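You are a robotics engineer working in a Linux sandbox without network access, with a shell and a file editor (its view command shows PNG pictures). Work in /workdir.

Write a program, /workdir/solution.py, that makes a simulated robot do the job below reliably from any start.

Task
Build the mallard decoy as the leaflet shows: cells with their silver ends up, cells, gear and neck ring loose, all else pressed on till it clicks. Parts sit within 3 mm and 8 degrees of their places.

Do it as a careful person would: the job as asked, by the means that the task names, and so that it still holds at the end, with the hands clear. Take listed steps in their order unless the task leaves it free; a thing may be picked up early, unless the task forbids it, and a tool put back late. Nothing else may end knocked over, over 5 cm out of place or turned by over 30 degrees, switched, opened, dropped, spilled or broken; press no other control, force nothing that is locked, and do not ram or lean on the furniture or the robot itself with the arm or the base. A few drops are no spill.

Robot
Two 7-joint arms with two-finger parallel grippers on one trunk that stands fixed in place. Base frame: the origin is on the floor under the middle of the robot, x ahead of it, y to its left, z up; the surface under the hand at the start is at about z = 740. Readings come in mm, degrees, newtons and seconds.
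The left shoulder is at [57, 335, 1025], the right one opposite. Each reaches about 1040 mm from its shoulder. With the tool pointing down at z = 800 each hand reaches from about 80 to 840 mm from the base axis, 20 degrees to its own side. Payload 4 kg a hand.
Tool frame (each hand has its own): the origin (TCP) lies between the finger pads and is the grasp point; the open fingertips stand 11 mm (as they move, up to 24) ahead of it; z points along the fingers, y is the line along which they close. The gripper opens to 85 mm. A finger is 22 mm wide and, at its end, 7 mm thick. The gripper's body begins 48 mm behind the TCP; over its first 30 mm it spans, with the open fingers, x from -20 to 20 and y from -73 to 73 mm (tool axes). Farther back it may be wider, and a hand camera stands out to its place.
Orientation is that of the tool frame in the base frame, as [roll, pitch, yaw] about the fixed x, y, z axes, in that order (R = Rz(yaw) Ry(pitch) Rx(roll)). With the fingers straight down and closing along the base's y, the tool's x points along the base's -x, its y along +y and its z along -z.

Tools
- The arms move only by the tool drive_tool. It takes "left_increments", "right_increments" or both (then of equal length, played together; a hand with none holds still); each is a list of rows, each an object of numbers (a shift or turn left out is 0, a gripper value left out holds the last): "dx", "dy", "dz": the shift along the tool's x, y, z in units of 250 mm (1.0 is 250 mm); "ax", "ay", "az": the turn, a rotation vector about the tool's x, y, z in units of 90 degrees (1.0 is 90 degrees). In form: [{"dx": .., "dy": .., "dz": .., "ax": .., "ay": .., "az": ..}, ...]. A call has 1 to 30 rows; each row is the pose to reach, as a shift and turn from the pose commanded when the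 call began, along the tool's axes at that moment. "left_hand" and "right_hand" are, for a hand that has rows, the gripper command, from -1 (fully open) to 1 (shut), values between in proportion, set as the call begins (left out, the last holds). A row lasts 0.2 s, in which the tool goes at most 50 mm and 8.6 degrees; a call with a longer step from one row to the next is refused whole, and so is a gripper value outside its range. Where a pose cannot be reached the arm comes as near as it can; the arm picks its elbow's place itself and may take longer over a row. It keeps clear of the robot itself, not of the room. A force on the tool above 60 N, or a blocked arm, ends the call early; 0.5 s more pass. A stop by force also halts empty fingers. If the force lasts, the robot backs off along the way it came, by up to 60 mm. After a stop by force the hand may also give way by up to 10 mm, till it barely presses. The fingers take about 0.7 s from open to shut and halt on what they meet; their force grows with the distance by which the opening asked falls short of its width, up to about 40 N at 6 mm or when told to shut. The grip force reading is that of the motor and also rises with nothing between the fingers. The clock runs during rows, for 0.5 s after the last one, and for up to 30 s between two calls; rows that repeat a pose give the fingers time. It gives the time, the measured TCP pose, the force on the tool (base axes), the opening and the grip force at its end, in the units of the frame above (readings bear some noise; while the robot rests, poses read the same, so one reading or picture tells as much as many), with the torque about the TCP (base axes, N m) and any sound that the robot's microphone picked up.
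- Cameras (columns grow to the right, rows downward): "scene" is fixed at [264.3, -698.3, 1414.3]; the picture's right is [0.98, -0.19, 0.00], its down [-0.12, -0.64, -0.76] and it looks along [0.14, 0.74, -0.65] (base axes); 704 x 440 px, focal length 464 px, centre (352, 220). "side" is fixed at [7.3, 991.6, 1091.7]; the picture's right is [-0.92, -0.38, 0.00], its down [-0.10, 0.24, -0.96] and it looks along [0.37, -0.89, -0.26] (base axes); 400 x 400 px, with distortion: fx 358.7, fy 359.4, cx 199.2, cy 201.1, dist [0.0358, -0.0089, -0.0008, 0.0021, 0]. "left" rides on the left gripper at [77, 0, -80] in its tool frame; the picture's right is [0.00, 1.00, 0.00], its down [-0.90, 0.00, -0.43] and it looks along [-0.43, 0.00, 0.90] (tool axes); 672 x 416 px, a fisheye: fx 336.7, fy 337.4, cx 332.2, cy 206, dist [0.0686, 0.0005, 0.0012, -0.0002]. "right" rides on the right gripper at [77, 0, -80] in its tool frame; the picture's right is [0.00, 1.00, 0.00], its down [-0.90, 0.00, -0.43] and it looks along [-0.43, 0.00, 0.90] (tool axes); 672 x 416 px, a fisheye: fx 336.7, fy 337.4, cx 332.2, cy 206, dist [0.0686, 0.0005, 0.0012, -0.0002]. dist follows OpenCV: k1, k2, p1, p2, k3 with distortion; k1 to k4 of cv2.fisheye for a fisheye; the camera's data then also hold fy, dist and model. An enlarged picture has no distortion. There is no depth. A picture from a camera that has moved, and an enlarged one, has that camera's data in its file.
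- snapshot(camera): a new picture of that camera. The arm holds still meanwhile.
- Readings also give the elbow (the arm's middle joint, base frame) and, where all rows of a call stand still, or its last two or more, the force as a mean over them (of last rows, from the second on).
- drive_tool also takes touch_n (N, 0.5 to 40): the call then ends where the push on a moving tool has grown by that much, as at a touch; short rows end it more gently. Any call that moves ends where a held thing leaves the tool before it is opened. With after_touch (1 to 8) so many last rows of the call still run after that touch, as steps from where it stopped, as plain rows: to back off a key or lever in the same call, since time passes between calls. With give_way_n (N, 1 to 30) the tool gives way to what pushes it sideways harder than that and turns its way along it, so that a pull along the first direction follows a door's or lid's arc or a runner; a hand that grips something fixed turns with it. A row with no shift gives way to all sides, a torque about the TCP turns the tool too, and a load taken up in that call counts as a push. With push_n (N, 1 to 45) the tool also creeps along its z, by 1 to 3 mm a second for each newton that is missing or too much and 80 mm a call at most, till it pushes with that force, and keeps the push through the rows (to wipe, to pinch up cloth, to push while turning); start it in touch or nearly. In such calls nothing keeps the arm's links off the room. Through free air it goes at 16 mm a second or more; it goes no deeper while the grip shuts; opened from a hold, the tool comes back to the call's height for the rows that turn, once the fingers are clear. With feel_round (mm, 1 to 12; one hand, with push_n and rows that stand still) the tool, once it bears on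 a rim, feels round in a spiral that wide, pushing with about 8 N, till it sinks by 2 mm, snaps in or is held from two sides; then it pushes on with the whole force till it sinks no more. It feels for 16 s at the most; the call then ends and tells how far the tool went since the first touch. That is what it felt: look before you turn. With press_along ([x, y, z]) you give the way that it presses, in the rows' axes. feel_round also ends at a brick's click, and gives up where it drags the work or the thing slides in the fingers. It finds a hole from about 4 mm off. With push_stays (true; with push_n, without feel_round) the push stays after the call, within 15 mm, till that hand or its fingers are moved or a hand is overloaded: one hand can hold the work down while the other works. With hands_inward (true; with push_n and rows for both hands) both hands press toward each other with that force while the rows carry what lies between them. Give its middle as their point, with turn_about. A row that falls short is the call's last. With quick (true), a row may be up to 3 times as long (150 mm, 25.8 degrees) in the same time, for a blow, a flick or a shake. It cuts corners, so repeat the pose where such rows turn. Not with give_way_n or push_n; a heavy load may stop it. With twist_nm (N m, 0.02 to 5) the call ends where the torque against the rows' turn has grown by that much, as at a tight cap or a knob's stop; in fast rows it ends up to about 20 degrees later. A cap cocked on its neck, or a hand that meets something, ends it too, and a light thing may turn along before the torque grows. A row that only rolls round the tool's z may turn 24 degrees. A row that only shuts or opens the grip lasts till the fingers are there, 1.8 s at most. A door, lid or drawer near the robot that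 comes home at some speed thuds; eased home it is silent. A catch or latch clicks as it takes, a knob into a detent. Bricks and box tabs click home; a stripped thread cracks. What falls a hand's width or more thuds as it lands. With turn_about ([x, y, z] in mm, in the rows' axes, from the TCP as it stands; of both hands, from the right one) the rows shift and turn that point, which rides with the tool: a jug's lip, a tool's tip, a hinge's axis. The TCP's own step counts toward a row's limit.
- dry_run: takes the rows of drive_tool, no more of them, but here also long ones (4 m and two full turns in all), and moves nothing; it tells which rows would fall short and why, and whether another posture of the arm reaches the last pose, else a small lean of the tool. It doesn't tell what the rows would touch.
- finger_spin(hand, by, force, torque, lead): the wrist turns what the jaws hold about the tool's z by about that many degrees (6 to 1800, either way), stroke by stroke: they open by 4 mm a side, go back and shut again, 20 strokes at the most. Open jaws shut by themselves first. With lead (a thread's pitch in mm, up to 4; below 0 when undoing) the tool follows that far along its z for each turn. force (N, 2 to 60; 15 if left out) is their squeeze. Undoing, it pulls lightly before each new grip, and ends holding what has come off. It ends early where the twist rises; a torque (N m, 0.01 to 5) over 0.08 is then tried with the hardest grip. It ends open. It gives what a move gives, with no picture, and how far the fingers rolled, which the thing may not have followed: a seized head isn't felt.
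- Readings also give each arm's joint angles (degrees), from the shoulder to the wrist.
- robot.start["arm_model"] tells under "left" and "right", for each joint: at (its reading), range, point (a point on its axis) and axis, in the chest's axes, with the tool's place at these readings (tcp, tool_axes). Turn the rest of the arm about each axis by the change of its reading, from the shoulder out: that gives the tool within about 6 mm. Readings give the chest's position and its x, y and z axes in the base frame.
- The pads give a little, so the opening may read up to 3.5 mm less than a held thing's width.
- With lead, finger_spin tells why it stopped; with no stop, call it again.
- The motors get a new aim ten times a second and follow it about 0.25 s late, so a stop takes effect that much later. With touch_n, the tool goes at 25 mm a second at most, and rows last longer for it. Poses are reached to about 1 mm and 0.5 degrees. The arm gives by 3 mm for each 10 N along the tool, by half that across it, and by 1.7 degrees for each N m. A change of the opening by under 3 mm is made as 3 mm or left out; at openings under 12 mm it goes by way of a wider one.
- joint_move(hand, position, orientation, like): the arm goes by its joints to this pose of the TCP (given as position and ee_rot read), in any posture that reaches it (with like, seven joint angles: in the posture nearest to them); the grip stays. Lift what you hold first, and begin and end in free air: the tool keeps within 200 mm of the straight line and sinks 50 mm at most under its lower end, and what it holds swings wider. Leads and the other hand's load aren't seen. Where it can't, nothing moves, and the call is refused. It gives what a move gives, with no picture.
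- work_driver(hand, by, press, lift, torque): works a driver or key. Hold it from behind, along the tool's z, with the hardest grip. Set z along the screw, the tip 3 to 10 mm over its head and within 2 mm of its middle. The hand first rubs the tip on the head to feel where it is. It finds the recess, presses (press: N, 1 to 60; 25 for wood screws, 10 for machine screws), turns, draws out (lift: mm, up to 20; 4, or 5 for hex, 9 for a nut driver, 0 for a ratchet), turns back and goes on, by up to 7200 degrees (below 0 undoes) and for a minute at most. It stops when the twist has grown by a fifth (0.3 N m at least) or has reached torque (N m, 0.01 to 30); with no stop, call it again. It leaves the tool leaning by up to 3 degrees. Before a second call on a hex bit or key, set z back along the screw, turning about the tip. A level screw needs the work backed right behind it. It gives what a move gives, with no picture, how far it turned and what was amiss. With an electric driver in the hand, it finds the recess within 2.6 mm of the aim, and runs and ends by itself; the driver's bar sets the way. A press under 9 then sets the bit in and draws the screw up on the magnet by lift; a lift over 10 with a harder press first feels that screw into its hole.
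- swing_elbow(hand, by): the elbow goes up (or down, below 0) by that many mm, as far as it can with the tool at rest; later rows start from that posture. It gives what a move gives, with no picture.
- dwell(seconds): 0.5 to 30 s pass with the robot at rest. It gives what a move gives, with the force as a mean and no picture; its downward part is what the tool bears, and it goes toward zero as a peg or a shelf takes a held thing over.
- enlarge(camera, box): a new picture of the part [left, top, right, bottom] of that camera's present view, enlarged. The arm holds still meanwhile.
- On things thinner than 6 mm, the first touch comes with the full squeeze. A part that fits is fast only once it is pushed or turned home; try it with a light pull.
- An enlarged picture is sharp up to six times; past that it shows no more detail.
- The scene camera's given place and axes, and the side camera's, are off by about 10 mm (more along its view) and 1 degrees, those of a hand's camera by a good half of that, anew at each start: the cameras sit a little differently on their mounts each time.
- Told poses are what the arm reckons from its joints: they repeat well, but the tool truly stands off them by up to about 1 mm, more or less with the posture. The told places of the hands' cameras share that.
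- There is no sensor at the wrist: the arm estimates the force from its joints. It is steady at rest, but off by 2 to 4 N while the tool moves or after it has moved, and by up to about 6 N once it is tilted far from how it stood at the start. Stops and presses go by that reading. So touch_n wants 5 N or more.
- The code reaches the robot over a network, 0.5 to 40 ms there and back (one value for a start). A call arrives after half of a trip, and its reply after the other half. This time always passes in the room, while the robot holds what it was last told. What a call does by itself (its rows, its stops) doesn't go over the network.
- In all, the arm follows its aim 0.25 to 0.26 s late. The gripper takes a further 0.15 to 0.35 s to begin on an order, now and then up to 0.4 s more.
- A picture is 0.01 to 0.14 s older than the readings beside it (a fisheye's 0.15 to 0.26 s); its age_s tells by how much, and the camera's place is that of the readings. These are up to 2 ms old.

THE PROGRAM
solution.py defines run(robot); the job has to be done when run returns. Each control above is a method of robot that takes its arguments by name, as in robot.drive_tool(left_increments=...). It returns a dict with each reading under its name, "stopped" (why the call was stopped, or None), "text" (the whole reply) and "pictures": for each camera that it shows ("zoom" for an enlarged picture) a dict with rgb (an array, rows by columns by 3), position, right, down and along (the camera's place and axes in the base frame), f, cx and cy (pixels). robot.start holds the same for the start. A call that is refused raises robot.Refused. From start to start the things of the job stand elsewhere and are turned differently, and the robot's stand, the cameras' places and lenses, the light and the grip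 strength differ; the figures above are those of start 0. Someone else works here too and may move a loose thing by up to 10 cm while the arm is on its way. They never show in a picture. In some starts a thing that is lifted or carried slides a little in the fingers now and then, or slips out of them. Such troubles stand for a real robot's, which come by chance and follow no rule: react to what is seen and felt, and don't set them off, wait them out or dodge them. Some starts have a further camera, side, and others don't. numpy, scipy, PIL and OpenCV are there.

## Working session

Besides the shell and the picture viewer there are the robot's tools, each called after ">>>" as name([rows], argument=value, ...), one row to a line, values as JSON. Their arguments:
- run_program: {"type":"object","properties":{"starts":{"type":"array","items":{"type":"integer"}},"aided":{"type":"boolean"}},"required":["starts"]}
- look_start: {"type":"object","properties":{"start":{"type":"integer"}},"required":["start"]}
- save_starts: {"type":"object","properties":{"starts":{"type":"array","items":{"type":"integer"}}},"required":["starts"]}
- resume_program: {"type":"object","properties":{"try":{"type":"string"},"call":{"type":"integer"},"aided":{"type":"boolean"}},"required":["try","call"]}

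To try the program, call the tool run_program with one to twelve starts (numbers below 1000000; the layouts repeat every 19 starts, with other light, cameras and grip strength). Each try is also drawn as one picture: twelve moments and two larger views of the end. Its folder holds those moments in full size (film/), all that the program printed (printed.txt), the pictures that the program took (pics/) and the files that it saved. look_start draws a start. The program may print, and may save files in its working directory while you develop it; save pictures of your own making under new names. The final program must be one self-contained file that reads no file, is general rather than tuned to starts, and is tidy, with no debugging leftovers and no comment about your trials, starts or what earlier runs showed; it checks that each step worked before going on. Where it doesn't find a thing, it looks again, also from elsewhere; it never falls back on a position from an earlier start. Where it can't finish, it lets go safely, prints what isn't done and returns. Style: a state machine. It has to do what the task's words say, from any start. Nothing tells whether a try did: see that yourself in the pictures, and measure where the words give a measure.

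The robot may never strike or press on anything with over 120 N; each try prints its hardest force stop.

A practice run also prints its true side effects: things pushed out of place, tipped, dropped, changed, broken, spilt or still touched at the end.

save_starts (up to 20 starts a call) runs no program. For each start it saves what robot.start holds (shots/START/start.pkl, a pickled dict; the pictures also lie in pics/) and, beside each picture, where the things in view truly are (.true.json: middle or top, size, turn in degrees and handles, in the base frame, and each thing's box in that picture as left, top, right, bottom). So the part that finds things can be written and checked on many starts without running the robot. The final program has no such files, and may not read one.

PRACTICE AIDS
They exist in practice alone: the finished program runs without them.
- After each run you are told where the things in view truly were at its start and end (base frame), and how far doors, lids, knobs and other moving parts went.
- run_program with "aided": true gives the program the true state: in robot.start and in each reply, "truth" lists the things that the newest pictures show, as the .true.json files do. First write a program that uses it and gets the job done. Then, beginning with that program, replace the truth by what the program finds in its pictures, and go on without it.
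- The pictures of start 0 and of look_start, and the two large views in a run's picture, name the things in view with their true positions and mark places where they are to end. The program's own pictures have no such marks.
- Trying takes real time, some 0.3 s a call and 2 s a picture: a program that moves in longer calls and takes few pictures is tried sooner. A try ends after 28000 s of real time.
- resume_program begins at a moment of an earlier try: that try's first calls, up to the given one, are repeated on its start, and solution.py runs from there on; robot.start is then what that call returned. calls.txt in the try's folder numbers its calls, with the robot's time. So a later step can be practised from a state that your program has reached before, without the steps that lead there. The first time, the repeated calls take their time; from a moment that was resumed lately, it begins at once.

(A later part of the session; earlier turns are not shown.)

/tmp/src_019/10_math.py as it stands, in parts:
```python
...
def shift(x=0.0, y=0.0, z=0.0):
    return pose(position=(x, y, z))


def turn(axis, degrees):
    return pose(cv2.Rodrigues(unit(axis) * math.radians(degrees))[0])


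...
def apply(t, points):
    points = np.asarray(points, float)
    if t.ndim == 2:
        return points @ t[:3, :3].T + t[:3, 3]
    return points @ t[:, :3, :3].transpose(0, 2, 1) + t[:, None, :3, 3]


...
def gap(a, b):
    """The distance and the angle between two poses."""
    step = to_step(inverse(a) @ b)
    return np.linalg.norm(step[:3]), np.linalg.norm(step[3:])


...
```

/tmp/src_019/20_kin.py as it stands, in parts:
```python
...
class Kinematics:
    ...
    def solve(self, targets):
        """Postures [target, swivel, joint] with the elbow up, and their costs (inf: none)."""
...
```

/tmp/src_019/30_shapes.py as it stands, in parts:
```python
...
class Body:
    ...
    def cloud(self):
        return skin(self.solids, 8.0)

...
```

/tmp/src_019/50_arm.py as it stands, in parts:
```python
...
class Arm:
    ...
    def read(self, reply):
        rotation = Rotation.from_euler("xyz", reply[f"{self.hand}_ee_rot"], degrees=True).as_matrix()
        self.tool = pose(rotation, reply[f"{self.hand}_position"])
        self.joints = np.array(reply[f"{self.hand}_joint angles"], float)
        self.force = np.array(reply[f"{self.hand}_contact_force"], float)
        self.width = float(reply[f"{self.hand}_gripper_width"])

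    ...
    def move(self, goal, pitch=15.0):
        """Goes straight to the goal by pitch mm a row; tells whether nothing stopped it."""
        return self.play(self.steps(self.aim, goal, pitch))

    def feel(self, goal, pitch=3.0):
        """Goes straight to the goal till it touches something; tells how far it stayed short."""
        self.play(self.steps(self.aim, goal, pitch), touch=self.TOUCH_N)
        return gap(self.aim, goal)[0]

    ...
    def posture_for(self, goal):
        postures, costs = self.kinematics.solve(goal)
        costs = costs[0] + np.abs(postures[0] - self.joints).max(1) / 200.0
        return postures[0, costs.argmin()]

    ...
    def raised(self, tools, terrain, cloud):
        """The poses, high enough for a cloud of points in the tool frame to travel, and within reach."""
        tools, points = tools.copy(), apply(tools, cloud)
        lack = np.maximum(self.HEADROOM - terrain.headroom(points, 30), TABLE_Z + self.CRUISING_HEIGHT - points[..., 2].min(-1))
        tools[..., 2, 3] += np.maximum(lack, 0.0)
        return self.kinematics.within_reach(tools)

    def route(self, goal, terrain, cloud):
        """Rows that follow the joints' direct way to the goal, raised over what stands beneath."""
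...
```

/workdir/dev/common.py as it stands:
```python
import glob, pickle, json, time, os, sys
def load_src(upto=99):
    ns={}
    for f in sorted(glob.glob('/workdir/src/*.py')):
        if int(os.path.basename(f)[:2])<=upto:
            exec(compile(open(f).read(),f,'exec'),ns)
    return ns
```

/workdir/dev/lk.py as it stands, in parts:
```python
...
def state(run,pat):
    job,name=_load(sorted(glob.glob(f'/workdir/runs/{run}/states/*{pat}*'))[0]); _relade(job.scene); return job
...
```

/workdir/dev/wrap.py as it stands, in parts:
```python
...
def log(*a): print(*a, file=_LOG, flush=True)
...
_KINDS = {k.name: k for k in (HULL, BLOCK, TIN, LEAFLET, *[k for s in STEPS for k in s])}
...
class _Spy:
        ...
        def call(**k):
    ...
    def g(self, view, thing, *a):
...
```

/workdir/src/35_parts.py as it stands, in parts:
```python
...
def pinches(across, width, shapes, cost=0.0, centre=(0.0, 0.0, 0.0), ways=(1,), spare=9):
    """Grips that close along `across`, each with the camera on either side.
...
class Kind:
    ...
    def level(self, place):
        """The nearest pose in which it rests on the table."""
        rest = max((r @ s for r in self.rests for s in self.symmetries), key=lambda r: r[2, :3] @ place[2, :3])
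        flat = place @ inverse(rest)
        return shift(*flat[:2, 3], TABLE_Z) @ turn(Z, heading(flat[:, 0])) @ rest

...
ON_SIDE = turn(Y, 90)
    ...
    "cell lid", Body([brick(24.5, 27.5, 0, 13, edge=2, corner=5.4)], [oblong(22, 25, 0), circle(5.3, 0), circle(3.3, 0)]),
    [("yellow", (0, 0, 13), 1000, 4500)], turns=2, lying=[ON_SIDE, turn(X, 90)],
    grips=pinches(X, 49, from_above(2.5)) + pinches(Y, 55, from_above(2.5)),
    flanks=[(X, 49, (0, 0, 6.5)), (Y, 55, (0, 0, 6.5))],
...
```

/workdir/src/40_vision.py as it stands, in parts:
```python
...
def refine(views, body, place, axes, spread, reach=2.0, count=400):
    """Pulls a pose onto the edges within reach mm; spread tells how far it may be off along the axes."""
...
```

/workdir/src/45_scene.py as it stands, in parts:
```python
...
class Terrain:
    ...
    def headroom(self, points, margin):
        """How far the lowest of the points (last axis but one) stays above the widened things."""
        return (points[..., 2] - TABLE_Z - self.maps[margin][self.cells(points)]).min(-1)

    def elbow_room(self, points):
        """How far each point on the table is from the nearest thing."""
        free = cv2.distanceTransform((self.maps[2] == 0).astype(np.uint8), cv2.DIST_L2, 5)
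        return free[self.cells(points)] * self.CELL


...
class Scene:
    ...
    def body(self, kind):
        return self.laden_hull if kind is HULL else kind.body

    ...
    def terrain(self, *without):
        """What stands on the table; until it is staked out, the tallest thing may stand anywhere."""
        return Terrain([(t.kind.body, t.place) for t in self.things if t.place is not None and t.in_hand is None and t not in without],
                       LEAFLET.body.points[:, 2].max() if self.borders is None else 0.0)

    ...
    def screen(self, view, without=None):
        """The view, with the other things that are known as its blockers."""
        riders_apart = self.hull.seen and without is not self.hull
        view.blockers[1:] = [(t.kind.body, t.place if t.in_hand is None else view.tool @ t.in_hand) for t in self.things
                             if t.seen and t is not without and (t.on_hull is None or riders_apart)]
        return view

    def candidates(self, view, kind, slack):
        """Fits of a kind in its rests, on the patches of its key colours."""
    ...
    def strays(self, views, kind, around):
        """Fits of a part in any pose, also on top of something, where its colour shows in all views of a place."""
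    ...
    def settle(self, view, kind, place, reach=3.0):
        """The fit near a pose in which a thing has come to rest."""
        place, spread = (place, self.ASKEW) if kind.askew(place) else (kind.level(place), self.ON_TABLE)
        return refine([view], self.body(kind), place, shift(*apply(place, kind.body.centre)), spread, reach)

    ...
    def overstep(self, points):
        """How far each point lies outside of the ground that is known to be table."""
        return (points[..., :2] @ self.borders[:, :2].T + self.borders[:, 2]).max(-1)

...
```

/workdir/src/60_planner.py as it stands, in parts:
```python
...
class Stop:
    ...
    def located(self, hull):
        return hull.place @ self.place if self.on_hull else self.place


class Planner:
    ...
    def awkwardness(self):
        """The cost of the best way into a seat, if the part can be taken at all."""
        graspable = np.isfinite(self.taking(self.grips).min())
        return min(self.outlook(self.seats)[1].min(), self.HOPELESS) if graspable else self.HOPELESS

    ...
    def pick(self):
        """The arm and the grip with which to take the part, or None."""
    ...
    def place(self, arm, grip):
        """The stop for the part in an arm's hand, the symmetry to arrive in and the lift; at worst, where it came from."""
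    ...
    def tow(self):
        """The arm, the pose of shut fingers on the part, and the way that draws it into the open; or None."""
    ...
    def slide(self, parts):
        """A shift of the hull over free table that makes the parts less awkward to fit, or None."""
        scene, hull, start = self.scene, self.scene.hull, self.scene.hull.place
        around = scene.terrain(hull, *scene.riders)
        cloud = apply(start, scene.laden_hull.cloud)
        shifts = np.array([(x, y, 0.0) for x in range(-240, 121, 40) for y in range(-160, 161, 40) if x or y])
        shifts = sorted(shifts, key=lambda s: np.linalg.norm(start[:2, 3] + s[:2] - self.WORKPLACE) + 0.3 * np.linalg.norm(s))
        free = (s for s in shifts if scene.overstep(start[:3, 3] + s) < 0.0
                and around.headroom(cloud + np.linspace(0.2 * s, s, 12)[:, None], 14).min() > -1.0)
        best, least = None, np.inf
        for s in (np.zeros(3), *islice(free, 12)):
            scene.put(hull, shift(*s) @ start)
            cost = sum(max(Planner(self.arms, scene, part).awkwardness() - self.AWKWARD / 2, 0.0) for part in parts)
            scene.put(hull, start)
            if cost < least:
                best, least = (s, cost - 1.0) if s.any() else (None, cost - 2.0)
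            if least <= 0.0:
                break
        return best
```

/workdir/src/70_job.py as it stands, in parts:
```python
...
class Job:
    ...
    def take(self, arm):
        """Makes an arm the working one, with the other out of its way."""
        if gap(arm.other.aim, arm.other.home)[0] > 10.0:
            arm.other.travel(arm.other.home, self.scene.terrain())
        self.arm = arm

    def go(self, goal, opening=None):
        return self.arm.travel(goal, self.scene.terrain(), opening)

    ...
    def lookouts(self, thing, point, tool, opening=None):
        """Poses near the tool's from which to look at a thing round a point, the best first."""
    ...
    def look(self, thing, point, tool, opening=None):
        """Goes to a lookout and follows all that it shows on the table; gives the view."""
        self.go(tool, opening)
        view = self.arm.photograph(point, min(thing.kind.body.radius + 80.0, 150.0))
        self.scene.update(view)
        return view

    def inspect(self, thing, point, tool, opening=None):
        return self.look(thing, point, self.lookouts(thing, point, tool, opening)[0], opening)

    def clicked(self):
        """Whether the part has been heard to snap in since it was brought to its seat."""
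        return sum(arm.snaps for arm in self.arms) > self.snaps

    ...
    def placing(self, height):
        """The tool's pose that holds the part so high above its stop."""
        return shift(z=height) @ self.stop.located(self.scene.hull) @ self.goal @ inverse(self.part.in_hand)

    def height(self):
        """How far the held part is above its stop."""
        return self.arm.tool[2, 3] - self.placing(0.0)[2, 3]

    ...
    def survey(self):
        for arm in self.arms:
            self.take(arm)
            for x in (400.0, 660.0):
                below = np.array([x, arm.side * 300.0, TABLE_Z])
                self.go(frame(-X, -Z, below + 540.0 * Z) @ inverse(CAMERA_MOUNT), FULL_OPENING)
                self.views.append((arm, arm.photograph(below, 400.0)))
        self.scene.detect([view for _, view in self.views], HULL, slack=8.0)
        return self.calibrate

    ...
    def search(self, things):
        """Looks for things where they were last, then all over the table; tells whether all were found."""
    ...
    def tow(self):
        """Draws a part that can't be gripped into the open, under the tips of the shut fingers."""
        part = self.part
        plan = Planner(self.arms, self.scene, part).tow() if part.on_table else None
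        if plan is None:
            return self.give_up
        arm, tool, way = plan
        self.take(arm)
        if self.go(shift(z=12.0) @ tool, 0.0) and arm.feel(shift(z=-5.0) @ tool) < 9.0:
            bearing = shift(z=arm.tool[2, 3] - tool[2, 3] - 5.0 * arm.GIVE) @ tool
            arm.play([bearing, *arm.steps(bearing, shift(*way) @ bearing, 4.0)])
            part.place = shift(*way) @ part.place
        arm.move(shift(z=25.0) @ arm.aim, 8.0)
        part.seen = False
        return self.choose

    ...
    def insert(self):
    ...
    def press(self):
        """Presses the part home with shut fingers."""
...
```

```bash
cd /workdir && dev/sm.sh 020_start7 020_start8 020_start9; grep -h DETECT runs/020_start{7,9}/log.txt | cut -c1-220
```

```text
== 020_start7

@0: SURVEY@0 CALIBRATE@16 CALIBRATE@28 CALIBRATE@41 INVENTORY@41 moved(hull,10) |
cell@64: A(l14/15) G *drop C RECOVER@77 | <level z62 up1.0> moved(hull,70) <askew z109 up1.0> A(l14/0) G C I h2.3 p2.3 R K | A(r14/0) G C I h1.7 p1.7 R K | A(l14/0) G C I h0.9 R K | A(l14/15) G *drop C RECOVER@185 | <askew z8 up-0.0> A(r14/47) | A(r14/47) |
hull@203: A(l24/0) G DRAG@212 |
cell@219: A(r14/27) G C D !230in row 13 (right hand): the held thing left the tool; the commanded p RECOVER@230 | moved(neck ring,8) <level z7 up-0.0> A(r14/0) G C D h0.6 | A(l14/60) G C I^4 h3.8 R K |
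cell lid@283: A(l55/15) G *drop thud@3N C RECOVER@296 | <askew z13 up1.0> TOW@305 GIVE_UP@305 FINISH@305
== 020_start8

@0: SURVEY@0 CALIBRATE@15 CALIBRATE@27 CALIBRATE@40 INVENTORY@40 moved(hull,9) |
cell@40: A(l14/0) moved(receiver,32) G C I h1.2 R K | A(r14/0) G C I h0.9 R K | A(l14/0) G C I^13 h12.6 R K | A(r14/0) G C I^13 h13.0 R K |
cell lid@139: A(r55/15) G *drop C RECOVER@152 | <askew z99 up1.0> A(r55/14) G C I h0.1 snap@20N p-1.0 R K |
motor@191: A(l26/45) G *drop thud@-0N C RECOVER@204 | <none> <level z13 up-0.0> A(r26/0) G C D h-0.5 | A(r26/60) G C I^5 h21.9 | C I^5 h5.5 R K P snap@27N K |
receiver@282: A(l26/60) G *drop C RECOVER@295 | <level z8 up0.0> A(r26/45) G <none> | <level z8 up0.0> A(r26/60) G C I^5 h5.4 R K P snap@24N K |
gear@360: A(r33/0) G *drop thud@0N C RECOVER@373 | <level z4 up1.0> A(r33/0) G C I h11.5 | C I h0.7 R K |
back@419: A(l12/0) G C I h1.1 snap@27N p0.0 R K |
neck ring@450: A(l37/0) G C I h-0.1 R K |
head@475: A(r36/28) G C D h-1.4 | A(r36/26) G C D^8 h9.7 | A(l43/0) moved(head,9) G C I h8.8 p3.7 R K P snap@24N K |
tail@557: A(r34/0) G *drop thud@-0N C RECOVER@571 | <askew z19 up0.0> A(r19/27) G C D h0.3 | A(l34/45) | A(l34/45) G C D h-0.7 | A(r34/0) G C I h8.5 snap@26N p-0.6 R K | <level z11 up1.0>
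left wing@663: A(l24/0) G *drop C RECOVER@676 | <level z10 up1.0>
hull@686: A(r24/15) G DRAG@695 |
left wing@701: A(r24/15) | A(r24/0) G C I h1.8 snap@25N p0.1 R K |
right wing@733: A(r24/15) G *drop C RECOVER@746 | <level z11 up1.0>
hull@756: A(l24/15) G DRAG@765 |
right wing@771: A(l24/45) G C I h2.2 snap@23N p1.0 R K | FINISH@800
== 020_start9

@0: SURVEY@0 CALIBRATE@15 CALIBRATE@27 CALIBRATE@40 INVENTORY@40 |
cell@40: A(l14/0) G C moved(receiver,37) I h1.4 R K | A(r14/0) G *drop C RECOVER@78 | <askew z110 up1.0> A(r14/1) G !97in row 4 (right hand): the held thing left the tool; the commanded po C RECOVER@97 | <askew z111 up1.0> A(r14/1) G C I h0.7 R K | A(l14/0) G *drop C RECOVER@144 | <askew z8 up0.1> A(l14/8) G C D h0.9 | A(l14/60) G C I^5 h4.7 R K | A(l14/0) G *drop C RECOVER@212 | <askew z81 up-1.0> TOW@222 | <askew z110 up1.0> A(r14/1) G C I^1 h1.0 R K |
cell lid@259: A(r49/0) G *drop C RECOVER@272 | <level z6 up1.0> A(r55/0) G C I h9.0 | C I h9.2 | C I h9.1 | C I h9.1 | C I h9.3 | C I h9.0 | C I h8.8 | C I h9.0 | C I h9.1 GIVE_UP@382 h-102.3 FINISH@387
     DETECT hull True level [456.35  72.   802.88] up [ 0. -0.  1.] in hull [ 1.23  0.   62.5 ] strays  cpu 3
     DETECT cell True askew [469.71 -46.66 849.67] up [-0.   -0.01  1.  ] in hull [-116.05  -20.06  109.45] strays 0.74/137 0.60/22 cpu 10
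     DETECT cell True askew [515.93 -90.49 747.98] up [-0.99 -0.11 -0.02] in hull [-157.02  -68.65    7.76] strays 0.65/97 cpu 4
     DETECT cell True level [ 659.99 -443.8   747.27] up [-1. -0. -0.] in hull [-562.71 -262.74    7.25] strays 0.64/106 0.45/-1 cpu 7
     DETECT cell lid True askew [394.69 213.21 753.17] up [-0.09 -0.19  0.98] in hull [64.08 67.48 13.02] strays 0.83/184 0.81/174 cpu 23
     DETECT cell True askew [630.74 -50.86 849.97] up [0.01 0.   1.  ] in hull [-109.72  -22.02  109.89] strays 0.76/150 cpu 6
     DETECT cell True askew [630.45 -50.73 850.45] up [0.01 0.   1.  ] in hull [-109.27  -22.42  110.53] strays 0.77/156 cpu 6
     DETECT cell True askew [407.55 -48.62 748.41] up [-0.98  0.17  0.11] in hull [  85.73 -129.86    8.46] strays 0.68/116 cpu 5
     DETECT cell True askew [591.45 -96.36 821.26] up [-0.   -0.04 -1.  ] in hull [-53.34  -0.74  81.32] strays 0.59/16 cpu 5
     DETECT cell True askew [591.8  -95.8  850.04] up [ 0.01 -0.    1.  ] in hull [-54.01  -1.22 110.07] strays 0.67/103 cpu 5
     DETECT cell lid True level [ 521.99 -265.96  746.21] up [0. 0. 1.] in hull [ 87.95 115.68   6.42] strays 0.45/-1 0.82/215 0.48/9 cpu 23
```

View /workdir/runs/020_start7/film.png

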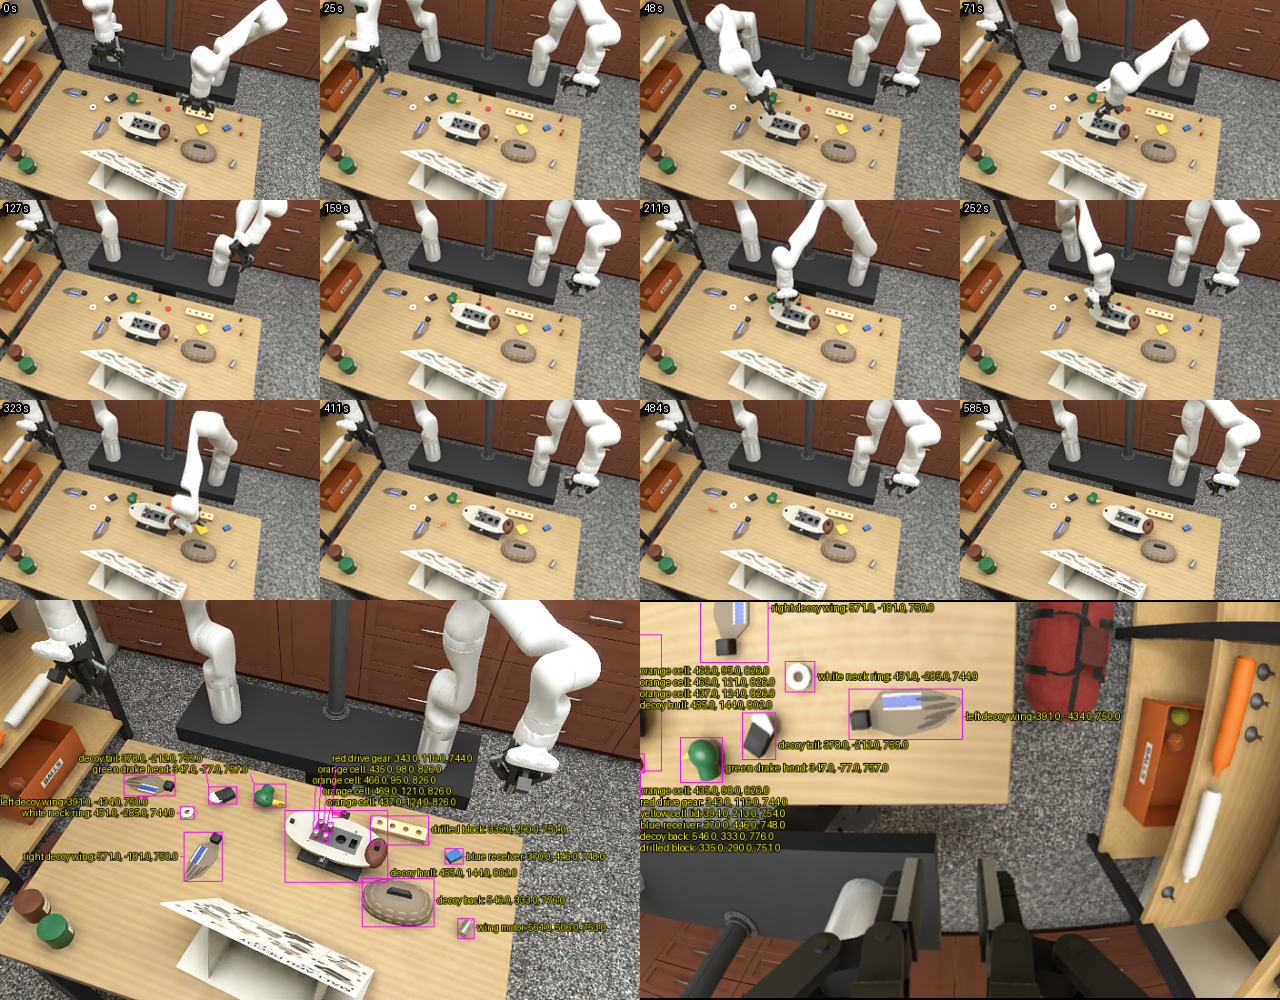

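```bash
cd /workdir && cat dev/crop.py; awk '/RECOVER cell lid/,/INSERT cell lid call 3[0-9][0-9]/' runs/020_start9/log.txt | cut -c1-170 | head -60
```

```text
# crop.py RUN KIND call... : enlarged crops round the job's part (negative call = with outline)
import sys; sys.path.insert(0,'/workdir/dev')
from lk import *
run,name=sys.argv[1:3]; ims=[]
for c in sys.argv[3:]:
    d=look(run,abs(int(c))); v,sc=d['view'],d['scene']
    part=d['part'] if d['part'] is not None and d['part'].kind.name==name else [p for p in sc.things if p.kind.name==name][0]
    p=part.place if part.in_hand is None else v.tool@part.in_hand
    sc.screen(v,part); c0=v.project(apply(p,part.kind.body.centre)); r=v.scale(apply(p,part.kind.body.centre))*(part.kind.body.radius+12)
    z=400/(2*r); M=np.array([[z,0,200-z*c0[0]],[0,z,200-z*c0[1]]]); im=cv2.warpAffine(v.rgb[...,::-1],M,(400,400),flags=cv2.INTER_CUBIC)
    if int(c)<0:
        for u,w in v.project(trace(v,sc.body(part.kind),p,300)[0])@M[:,:2].T+M[:,2]: cv2.circle(im,(int(round(u)),int(round(w))),0,(255,0,255),-1)
    cv2.putText(im,'%s %s'%(c,d['state']),(4,20),0,.6,(255,0,0),2); ims.append(im)
sheet(ims,cols=min(4,len(ims)),size=400)
RECOVER cell lid call 272 clock 492 real 601 cpu 109 
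CHOOSE cell lid call 272 clock 492 real 601 cpu 109 
   273 d r n5  [ 418.   -83.2 1039.8] F [ 1.4 -0.7  0. ] w 0.0  
   275 look r240 [ 502.01 -203.89  740.  ]
     follow hull True [ 0.18 -0.01  0.18  0.    0.   -0.01] 0.90/1.00/2674
     follow motor False [0. 0. 0. 0. 0. 0.] 0.40/0.18/42
     follow neck ring True [ 0.83  0.41  0.26 -0.    0.   -0.48] 0.76/0.73/210
     follow tail True [ 0.2   0.18  0.04 -0.    0.   -0.09] 0.91/1.00/282
     follow head False [0. 0. 0. 0. 0. 0.] 0.59/0.19/65
     follow left wing True [ 0.08 -0.36  0.07  0.   -0.    0.05] 0.81/1.00/663
     follow right wing True [-0.64  1.65  0.16 -0.01  0.01  0.33] 0.80/0.98/635
   276 d r n7  [ 494.  -351.3 1039.5] F [-0.2  0.9  0.1] w 0.0  
   278 look r240 [ 502.01 -203.89  740.  ]
     follow hull True [-0.17 -0.45 -0.18  0.02  0.01  0.05] 0.89/1.00/2853
     follow motor True [-2.71  0.31  0.05  0.    0.01 -1.61] 0.71/1.00/296
     follow neck ring False [0. 0. 0. 0. 0. 0.] 0.00/0.00/0
     follow tail True [-0.24 -0.45  0.2  -0.    0.    0.17] 0.94/1.00/278
     follow head True [-1.38 -0.86  0.09  0.   -0.   -0.12] 0.85/0.58/175
     follow left wing True [-0.31 -0.92  0.38  0.01  0.   -0.24] 0.78/1.00/648
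     follow right wing False [0. 0. 0. 0. 0. 0.] 0.00/0.00/0
   279 d r n10  [ 362.8 -254.4 1040. ] F [0.9 2.2 2. ] w 0.0  
   281 look r240 [ 502.01 -203.89  740.  ]
     follow hull True [-0.18  0.56 -0.16 -0.02  0.   -0.03] 0.86/1.00/2760
     follow motor True [ 0.41  0.19 -0.19 -0.   -0.    0.05] 0.59/0.62/152
     follow neck ring True [-1.08 -0.73 -0.24 -0.   -0.   -0.52] 0.83/0.75/215
     follow tail True [ 0.04  0.66 -0.33 -0.    0.   -0.16] 0.83/1.00/322
     follow head True [-0.33  1.79 -0.05 -0.   -0.   -1.63] 0.80/0.68/192
     follow left wing True [-0.58  0.99 -0.65 -0.01 -0.01 -0.15] 0.75/0.80/536
     follow right wing False [0. 0. 0. 0. 0. 0.] 0.00/0.00/0
     DETECT cell lid True level [ 521.99 -265.96  746.21] up [0. 0. 1.] in hull [ 87.95 115.68   6.42] strays 0.45/-1 0.82/215 0.48/9 cpu 23
APPROACH cell lid call 281 clock 504 real 639 cpu 133 right w55 lean 0
   282 d r n24  [ 521.7 -245.8  902.5] F [0.6 0.3 0.4] w 64.3  
   283 d r n2  [ 529.9 -242.6  891.8] F [-1.1  0.1  0.2] w 64.3  
   285 look r115 [ 521.99 -265.96  761.82]
     follow cell lid True [-1.16  1.14  0.12 -0.   -0.   -0.74] 0.90/1.00/204
     follow left wing True [-0.06 -0.07  0.09  0.    0.   -0.47] 0.76/0.62/442
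GRASP cell lid call 285 clock 534 real 665 cpu 133 
   286 d r n2  [ 520.5 -265.6  842.9] F [ 0.4  2.  -0.5] w 64.3  
   287 d r n13 T [ 521.3 -265.1  779.8] F [ 1.3 -0.7  1.9] w 64.3  
   289 look r60 [ 520.83 -264.82  761.94]
     follow cell lid True [-0.45 -0.19  0.61 -0.01  0.    0.26] 0.89/1.00/197
   290 d r n4 T [ 520.2 -265.6  762.2] F [0.9 1.2 0.9] w 64.3  
   291 d r n1  [ 520.7 -265.2  762.5] F [-0.2  0.2  2.3] w 54.7  
   292 d r n4  [ 520.3 -265.5  787.3] F [-1.5  0.   1.2] w 54.7  
CARRY cell lid call 292 clock 544 real 676 cpu 134 
   293 d r n20  [490.1  -4.6 980.6] F [-0.9  0.9  0.6] w 54.7  
   295 look r150 [ 573.59 -106.75  849.77]
     follow hull True [ 0.34 -0.06  0.11 -0.   -0.01 -0.06] 0.86/0.92/2539
     follow neck ring False [0. 0. 0. 0. 0. 0.] 0.00/0.00/0
     follow tail True [ 0.12 -0.39 -0.02  0.01 -0.    0.09] 0.88/1.00/301
     follow head False [0. 0. 0. 0. 0. 0.] 0.82/0.22/75
     follow left wing True [ 0.98  0.54  0.1  -0.01  0.01  0.77] 0.81/1.00/639
     follow right wing False [0. 0. 0. 0. 0. 0.] 0.00/0.00/0
     follow_load cell lid True [ 0.07  0.27 -0.01 -0.3   0.45 -0.15] 0.94/0.41/81 0.92/0.42/81 0.91/0.40/80
INSERT cell lid call 295 clock 550 real 687 cpu 134 lift 0.0
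   296 d r n4  [ 574.2 -106.6  897.7] F [0.  0.8 0.9] w 54.7  
   297 d r n4 T [ 573.9 -107.3  879.6] F [0.  1.4 3.2] w 54.7  
     felt: height 14.7 off [-0.11 -0.7 ]
   299 look r75 [ 573.92 -106.83  849.89]
     follow_load cell lid True [ 0.14 -0.07 -0.08  0.19 -0.11  0.16] 0.89/0.77/150 0.89/0.77/150 0.62/0.65/134
```

```bash
cd /workdir && python dev/crop.py 020_start9 "cell lid" 278 285 289 295 299 -285 -289 -299; awk '/INSERT cell lid call 295/,/INSERT cell lid call 3[1-9][0-9]/' runs/020_start9/log.txt | cut -c1-170 | sed -n 4,16p
```

```text
     felt: height 14.7 off [-0.11 -0.7 ]
   299 look r75 [ 573.92 -106.83  849.89]
     follow_load cell lid True [ 0.14 -0.07 -0.08  0.19 -0.11  0.16] 0.89/0.77/150 0.89/0.77/150 0.62/0.65/134
     follow_hull hull True [ 0.04  0.03 -0.1   0.01 -0.02  0.05] 0.87/0.49/1231
   300 d r n2  [ 574.  -107.4  875.7] F [-0.8  1.1  2. ] w 54.7  
   301 d r n5 T [ 574.3 -106.9  873.8] F [-0.1  0.3  1.9] w 54.7 stopped in row 4 (right hand): the force on the tool changed by as much as was asked; the  
     felt: height 9.0 off [ 0.47 -0.25]
   302 d r n2  [ 574.1 -106.8  879.7] F [1.  2.8 3. ] w 54.7  
CHOOSE cell lid call 302 clock 558 real 700 cpu 135 
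CARRY cell lid call 302 clock 558 real 700 cpu 135 
   303 d r n4  [490.8  -4.3 980.8] F [0.2 0.3 0.3] w 54.7  
   305 look r150 [ 573.91 -106.8   849.8 ]
     follow hull True [ 0.06 -0.14  0.07 -0.01  0.03 -0.06] 0.87/0.92/2537
```

View /workdir/view/a.png

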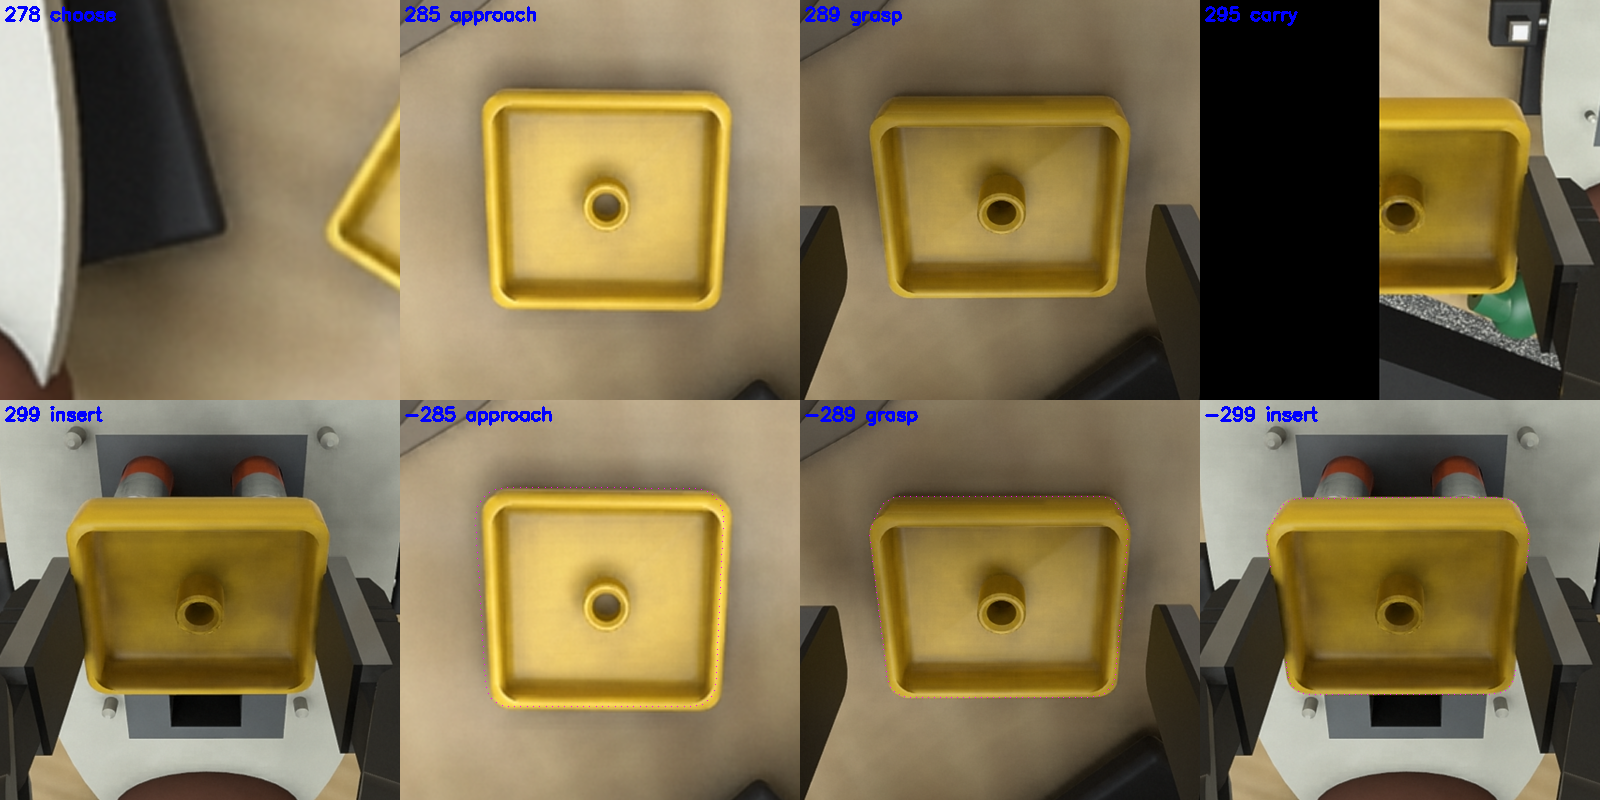

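```bash
cd /workdir && python - <<'E'
def sub(p,old,new):
    s=open(p).read(); assert s.count(old)==1,(p,old,s.count(old)); open(p,'w').write(s.replace(old,new))
sub('src/35_parts.py',"turns=2, lying=[ON_SIDE, turn(X, 90)],\n    grips=pinches(X, 49","turns=2, lying=[ON_SIDE, turn(X, 90), turn(X, 180)],\n    grips=pinches(X, 49")
sub('src/60_planner.py','''        free = (s for s in shifts if scene.overstep(start[:3, 3] + s) < 0.0
                and around.headroom(cloud + np.linspace(0.2 * s, s, 12)[:, None], 14).min() > -1.0)
''','''        free = (s for s in shifts if scene.overstep(start[:3, 3] + s) < 0.0 and around.lets_pass(cloud, s))
''')
sub('src/45_scene.py','''    def elbow_room(self, points):''','''    def lets_pass(self, points, way):
        """Whether the points get into the open on that way, and nowhere closer to anything than they are."""
        passing = points + np.linspace(0.0 * way, way, 16)[:, None]
        clashes = (self.headroom(passing[:, :, None], 14) < -1.0).sum(1)
        return clashes[-1] == 0 and clashes[1:].max() <= 0.8 * clashes[0]

    def elbow_room(self, points):''')
sub('src/70_job.py','''        self.take(arm)
        if self.go(shift(z=12.0) @ tool, 0.0) and arm.feel(shift(z=-5.0) @ tool) < 9.0:
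''','''        self.take(arm)
        self.inspect(part, part.middle, tool, 0.0)
        if not part.seen or max(gap(planned, part.place)) > 4.0:
            return self.choose
        if self.go(shift(z=12.0) @ tool) and arm.feel(shift(z=-5.0) @ tool) < 9.0:
''')
sub('src/70_job.py','''        part = self.part
        plan = Planner(self.arms, self.scene, part).tow()''','''        part, planned = self.part, self.part.place
        plan = Planner(self.arms, self.scene, part).tow()''')
E
cat > dev/t21.py <<'E'
# replay a search: t21.py RUN kind call... (views)
import sys; sys.path.insert(0,'/workdir/dev')
from lk import *
import lk,time
run=sys.argv[1]; kind=lk._KINDS[sys.argv[2]]; D=[look(run,int(c)) for c in sys.argv[3:]]
sc=D[-1]['scene']; views=[d['view'] for d in D]; t0=time.time()
for v in views: sc.screen(v)
for i,v in enumerate(views):
    for f in sc.candidates(v,kind,0):
        if f.support>.48:
            o=[sc.settle(w,kind,kind.level(f.place),4.) for w in views if w is not v]
            print(i,apply(f.place,kind.body.centre).round(),'up%.0f'%f.place[2,2],'sup %.2f ev %.0f'%(f.support,f.evidence),'sum %.0f'%(f.evidence+sum(g.evidence for g in o)),' '.join('%.2f'%g.support for g in o if g.length))
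for f in sc.strays(views,kind,D[-1]['point']): print('stray',apply(f.place,kind.body.centre).round(),f.place[2,:3],'%.2f %.0f'%(f.support,f.evidence))
print(time.time()-t0)
E
python dev/t21.py 020_start9 "cell lid" 275 278 281
cat > /tmp/t.py <<'E'
import sys; sys.path.insert(0,'/workdir/dev')
from lk import *
import time
job=state('020_start7','0305*choose') if glob.glob('runs/020_start7/states/0305*choose*') else state('020_start7','0305*tow')
lid=job.scene.parts[4]; t0=time.time()
print(Planner(job.arms,job.scene,lid).awkwardness(),Planner(job.arms,job.scene,job.scene.hull).slide([lid]),Planner(job.arms,job.scene,job.scene.hull).pick(),time.time()-t0)
E
python /tmp/t.py
```

```text
0 [ 522. -266.  746.] up1 sup 0.67 ev 39 sum 220 0.90 0.88
0 [ 521. -265.  746.] up-1 sup 0.69 ev 96 sum 394 0.75 0.81
stray [ 522. -272.  766.] [-0.11  0.73  0.67] 0.45 -1
stray [ 523. -266.  746.] [ 0.04 -0.16  0.99] 0.82 211
stray [ 332. -213.  757.] [0.87 0.24 0.44] 0.48 11
26.14400315284729
20.0 [  40. -120.    0.] (<Arm object at 0x7f9f3b75ba10>, Grip(tool=array([[  0.  ,  -1.  ,   0.  ,  -4.  ],
       [ -1.  ,   0.  ,   0.  , -79.  ],
       [  0.  ,   0.  ,  -1.  ,  93.55],
       [  0.  ,   0.  ,   0.  ,   1.  ]]), width=24, opening=33, cost=0.0)) 3.902040958404541
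```

```bash
cd /workdir && cat > dev/ed.py <<'E'
def sub(p,old,new):
    p='/workdir/src/'+[f for f in __import__('os').listdir('/workdir/src') if f.startswith(p)][0]
    s=open(p).read(); assert s.count(old)==1,(p,old,s.count(old)); open(p,'w').write(s.replace(old,new))
E
python - <<'E'
import sys; sys.path.insert(0,'/workdir/dev')
from ed import sub
sub('45','''        passing = points + np.linspace(0.0 * way, way, 16)[:, None]
''','''        passing = points + np.r_[0.0, np.linspace(0.2, 1.0, 12)][:, None, None] * way
''')
sub('40','''    fits = [refine(views, body, place, shift(*apply(place, body.centre)), spread, 2 * step) for place in places]
''','''    places += [place @ shift(*body.centre) @ turn(axis, 180) @ shift(*-body.centre) for place in places for axis in (X, Y)]
    fits = [refine(views, body, place, shift(*apply(place, body.centre)), spread, 2 * step) for place in places]
''')
sub('70','''        arm.move(self.placing(kind.entry + 4.0), 3.0)
        arm.feel(self.placing(self.lift - 1.0 * (self.lift == 0.0)))
        if self.lift == 0.0 and not self.clicked() and self.height() < kind.entry - 2.0 and (kind.clicks or self.height() > 1.5):
            arm.press(self.GRIP_PRESS_N if kind.clicks else 12.0)
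        if self.height() > max(kind.entry - 6.0, self.lift + 2.0, 3.0) and not self.clicked():
            arm.move(self.placing(kind.entry + 8.0), 5.0)
            return self.choose
        return self.release
''','''        for miss in range(self.TRIES_A_LOOK):
            aside = shift(*apply(turn(Z, 120.0 * miss + 50.0 * part.attempts), 0.9 * bool(miss) * X))
            arm.move(aside @ self.placing(kind.entry + 4.0), 3.0)
            if self.lower(aside):
                return self.release
            arm.move(aside @ self.placing(kind.entry + 4.0), 5.0)
        return self.choose

    def lower(self, aside):
        """Feels the part into its seat and pushes where that is called for; tells whether it went in."""
        kind = self.part.kind
        self.arm.feel(aside @ self.placing(self.lift - 1.0 * (self.lift == 0.0)))
        entered = self.lift == 0.0 and self.height() < kind.entry - 2.0
        if entered and not self.clicked() and (kind.clicks or self.height() > 1.5):
            self.arm.press(self.GRIP_PRESS_N if kind.clicks else 12.0)
        return self.clicked() or self.height() < max(kind.entry - 6.0, self.lift + 2.0, 3.0)
''')
sub('70',"    MOST_ATTEMPTS = 14\n","    MOST_ATTEMPTS, TRIES_A_LOOK = 14, 4\n")
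E
python dev/t21.py 020_start9 "cell lid" 275 278 281 | tail -4; python /tmp/t.py | head -1
grep -h -A7 "^INSERT" runs/019_start*/log.txt runs/020_start*/log.txt | grep -E "^INSERT|felt" | awk '/^INSERT/{n=$2" "$3; l=$NF; c=0; next}{c++; if(c==2) print n,l,$3,$5,$6,$7,$8}' | sort | awk '{print}' | cut -c1-60 | column -c 200
```

```text
stray [ 522. -272.  766.] [-0.11  0.73  0.67] 0.45 -1
stray [ 521. -265.  746.] [-0.08  0.05 -1.  ] 0.76 397
stray [ 332. -213.  757.] [0.87 0.24 0.44] 0.48 11
26.349817514419556
20.0 [  40. -120.    0.] (<Arm object at 0x7fbe357eba10>, Grip(tool=array([[  0.  ,  -1.  ,   0.  ,  -4.  ],bash: column: command not found
```

```bash
cd /workdir && cat > dev/ins.py <<'E'
# insert statistics: first touch height and offset per kind
import sys,re,collections
R=collections.defaultdict(list)
for run in sys.argv[1:]:
    st=None
    for l in open(f'/workdir/runs/{run}/log.txt'):
        m=re.match(r'([A-Z_]+) (.*?) ?call (\d+)(.*)',l)
        if m: st,part,call=m.group(1),m.group(2),m.group(3); lift=re.search(r'lift (\S+)',l); seen=False; continue
        if st=='INSERT' and 'follow_hull' in l: seen=True
        m=re.search(r'felt: height (\S+) off \[ *(\S+) +(\S+) *\]',l)
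        if m and st=='INSERT' and seen: R[part].append((run[-2:].strip('t'),float(m.group(1))-float(lift.group(1)),(float(m.group(2))**2+float(m.group(3))**2)**.5))
for k,v in R.items(): print(k,' '.join('%s:%.0f(%.1f)'%x for x in v))
E
python dev/ins.py 019_start{0,1,2,3,4,6} 020_start{7,8,9}
```

```text
cell 0:2(0.5) 0:1(0.5) 0:0(0.4) 0:-0(0.3) 1:1(0.1) 1:1(0.3) 1:1(0.4) 1:-1(0.1) 2:1(0.1) 2:2(0.4) 2:0(0.3) 2:-1(0.6) 3:1(0.8) 3:1(0.6) 3:2(0.3) 3:0(0.1) 4:2(0.3) 4:-0(0.6) 4:-0(0.3) 4:0(0.6) 6:0(0.6) 6:24(0.7) 6:2(0.3) 6:0(0.4) 6:0(0.3) 7:2(0.3) 7:2(0.5) 7:1(0.4) 7:-0(0.1) 8:1(0.7) 8:1(0.5) 8:-0(0.2) 8:0(0.1) 9:1(0.4) 9:1(0.7) 9:-0(0.4) 9:-0(0.6)
cell lid 0:0(0.2) 1:0(0.5) 2:0(0.3) 3:1(0.2) 4:5(0.4) 6:0(0.6) 8:0(0.0) 9:9(0.5) 9:9(0.3) 9:9(0.9) 9:9(0.7) 9:9(0.7) 9:9(0.8) 9:9(0.7) 9:9(0.6) 9:9(0.9)
motor 0:0(0.4) 1:-0(0.9) 3:0(0.8) 4:-0(0.3) 6:0(0.6) 8:17(0.4) 8:0(0.6)
receiver 0:-0(0.4) 1:0(0.4) 2:23(0.8) 2:23(0.2) 2:-1(0.6) 3:18(0.6) 3:-0(0.4) 4:0(0.4) 6:-0(0.3) 8:1(0.5)
gear 0:1(0.4) 1:1(0.4) 3:-1(0.9) 4:0(0.2) 6:11(0.4) 6:1(0.4) 8:12(0.7) 8:1(0.5)
back 0:1(0.4) 1:1(0.6) 3:2(0.2) 4:1(0.7) 6:2(0.4) 8:1(0.8)
neck ring 0:-1(0.4) 1:-0(0.6) 3:-0(0.1) 4:-0(0.1) 6:-0(0.7) 8:-0(0.1)
head 0:9(0.3) 1:10(0.2) 3:10(0.5) 4:8(0.4) 6:9(1.0) 8:9(0.5)
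tail 0:1(0.3) 1:0(0.1) 3:9(0.2) 4:0(0.3) 6:10(1.1) 6:9(0.9) 6:10(0.6) 6:1(0.5) 8:8(0.3)
left wing 0:2(0.5) 1:2(0.5) 3:1(0.4) 4:2(0.1) 6:1(0.3) 8:2(0.5)
right wing 0:1(0.4) 1:1(0.4) 3:2(0.5) 4:1(0.3) 6:10(0.5) 6:1(0.1) 8:2(0.4)
```

```bash
cd /workdir; for r in 019_start{0,1,2,3,4,6} 020_start{7,8,9}; do grep -n -B3 -A1 -E "^ +[0-9]+ j " runs/$r/log.txt | cut -c1-260 | sed "s/^/$r /" | head -14; done
```

```text
019_start1 661-     follow_rider tail True [-0.44  0.1  -0.34 -0.19 -0.89 -0.31] 0.80/1.00/292 0.79/1.00/291 0.80/1.00/291 0.81/1.00/290
019_start1 662-PRESS tail call 433 clock 659 real 814 cpu 86 
019_start1 663-   434 d r n15  [ 381.9 -498.6 1092.1] F [ 1.3 -2.2  0.3] w 43.2  
019_start1 664:   435 j r n0  [ 380.1 -500.5 1090.4] F [ 2.1 -1.  -0.1] w 43.2  
019_start1 665-   436 d l n24  [287.9  37.  926.2] F [ 0.5 -1.1  0. ] w 0.0  
019_start4 805-CARRY head call 498 clock 791 real 917 cpu 114 
019_start4 806-SET_DOWN head call 498 clock 791 real 918 cpu 115 lift 8.6
019_start4 807-   499 d r n22  [562.6 353.7 843.3] F [0.3 0.6 1.6] w 36.0  
019_start4 808:   500 j r n0  [556.5 319.  787.5] F [0.6 0.1 1.5] w 36.0  
019_start4 809:   501 j r n0  [556.1 318.4 786.4] F [0.3 1.3 0.9] w 36.0  
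019_start4 810:   502 j r n0  [561.8 354.1 840.2] F [0.1 1.2 0.4] w 36.0  
019_start4 811-   503 d r n11 T [562.3 353.9 787.7] F [-0.1  1.1  1.6] w 36.0  
019_start6 838-CARRY head call 500 clock 750 real 881 cpu 91 
019_start6 839-   501 d r n24  [ 922.   -61.5 1063. ] F [ 0.5  2.1 -1.9] w 42.4  
019_start6 840-   502 d r n16  [ 921.4  -62.6 1063.7] F [ 2.3  2.5 -3.5] w 42.4  
019_start6 841:   503 j r n0  [1016.7 -119.7 1116.5] F [ 1.1  3.  -2.9] w 42.4  
019_start6 842:   504 j r n0  [1004.  -351.2 1084.5] F [ 0.2  2.1 -1.4] w 42.4  
019_start6 843:   505 j r n0  [ 882.9 -374.9  912.6] F [ 0.7  1.8 -1.6] w 42.4  
019_start6 844:   506 j r n0  [ 729.5 -167.6  989. ] F [0.2 0.9 1. ] w 42.4  
019_start6 845-   508 look r150 [ 728.3  -125.17  864.2 ]
```

```bash
cd /workdir && ls runs/019_start4 | head; grep -E "^ *(498|499|500|501|502) " runs/019_start4/calls.txt | cut -c1-400; cat > /tmp/t.py <<'E'
import sys; sys.path.insert(0,'/workdir/dev')
from lk import *
for run,pat in (('019_start4','0498*set_down'),('019_start6','0500*carry'),('019_start1','0433*press')):
    job=state(run,pat); arm=job.arm
    print(run,arm.hand,'joints',arm.joints,'limits',arm.kinematics.limits.T)
    if 'set_down' in pat: goal=job.placing(job.lift+25)
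    elif 'carry' in pat:
        job.stop,job.goal,job.lift=Planner(job.arms,job.scene,job.part).place(arm,job.grip)
        goal=job.lookouts(job.scene.hull,apply(job.stop.located(job.scene.hull),job.part.kind.entry*Z),job.placing(0.))[0]
    else: goal=arm.home
    T=job.scene.terrain(); above=arm.raised(goal,T,arm.cloud()); print('posture',arm.posture_for(above),above[:3,3])
    rows=arm.route(above,T,arm.cloud()); print(len(rows))
    for r in rows[::3]:
        q,c=arm.kinematics.solve(r); print(r[:3,3].round(),q[0,c[0].argmin()].round(),c[0].min().round(1))
E
python /tmp/t.py
```

```text
calls.txt
film
film.png
log.txt
looks
pics
printed.txt
solution.py
states
498 791.0 s drive_tool
499 797.6 s drive_tool
500 799.9 s joint_move
501 802.8 s joint_move
502 805.0 s joint_move
019_start4 right joints [ 21.7  39.9  13.6 109.2  13.5  50.4  13.3] limits [[-175. -126. -175.    2. -175. -117. -175.]
 [ 175.  126.  175.  145.  175.  117.  175.]]
posture [  63.87   64.44    0.     67.65  102.93   29.68 -123.33] [562.06 354.22 840.81]
22
[ 410. -350.  843.] [ 13.  35.   0. 107.  21.  59.   6.] 0.0
[ 518. -301.  868.] [ 23.  37.   0.  99.  35.  58. -13.] 0.0
[ 603. -208.  872.] [ 32.  42.  -0.  92.  47.  53. -32.] 0.0
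[652. -93. 879.] [ 39.  46.   0.  86.  57.  48. -49.] 0.0
[668.  29. 908.] [ 46.  47.   0.  80.  64.  44. -62.] 0.0
[652. 158. 889.] [ 53.  53.   0.  76.  77.  37. -83.] 0.0
[611. 271. 847.] [  59.   61.    0.   72.   93.   32. -108.] 0.0
[562. 354. 841.] [  64.   64.    0.   68.  103.   30. -123.] 0.0
019_start6 right joints [ 85.3  70.   71.6  81.2 137.6 -55.5 -53.1] limits [[-175. -126. -175.    2. -175. -117. -175.]
 [ 175.  126.  175.  145.  175.  117.  175.]]
posture [  0.61  60.79  -0.    24.21 -30.1   96.06 -89.49] [ 729.42 -168.37  989.3 ]
40
[531.  38. 853.] [53. 48.  0. 78. 36. 57. 73.] 0.0
[603. 119. 875.] [49. 49.  0. 72. 34. 42. 66.] 0.0
[667. 165. 936.] [46. 48. -0. 66. 32. 33. 58.] 0.0
[744. 181. 952.] [ 30.  55. -27.  63.  80.  31.  10.] 0.5
[ 815.  154. 1003.] [ 28.  57. -26.  59.  96.  31. -21.] 0.5
[ 874.   90. 1044.] [ 35.  56.   0.  54.  88.  24. -48.] 0.1
[ 912.    2. 1064.] [ 32.  58.   0.  49.  83.  33. -62.] 0.0
[ 926.  -91. 1059.] [ 28.  59.   0.  44.  71.  42. -70.] 0.0
[ 915. -169. 1032.] [ 24.  60.  -0.  39.  57.  51. -75.] 0.1
[ 889. -214.  985.] [ 20.  61.  -0.  36.  43.  59. -80.] 0.3
[ 848. -233.  915.] [ 16.  62.  -0.  35.  26.  64. -86.] 0.4
[ 803. -218.  893.] [ 11.  62.   0.  32.   6.  73. -87.] 0.5
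[ 761. -188.  930.] [  5.  62.  -0.  28. -14.  86. -88.] 0.8
[ 729. -168.  989.] [  1.  61.  -0.  24. -30.  96. -89.] 1.0
019_start1 right joints [  57.3   17.8   -4.8  100.1    2.4   62.5 -105.6] limits [[-175. -126. -175.    2. -175. -117. -175.]
 [ 175.  126.  175.  145.  175.  117.  175.]]
posture [-27.99   6.91  -0.    90.94  -0.    82.16  28.01] [ 380. -500. 1090.]
15
[293.  -3. 978.] [ 55.  17.   0. 100.   1.  64. -95.] 0.0
[ 380.  -98. 1003.] [ 36.  14.  -0.  98.   1.  68. -68.] 0.0
[ 430. -214. 1029.] [ 18.  12.  -0.  96.   1.  72. -40.] 0.0
[ 438. -337. 1054.] [ -1.  10.  -0.  94.   0.  76. -13.] 0.0
[ 405. -456. 1079.] [-20.   8.  -0.  92.   0.  80.  16.] 0.0
```

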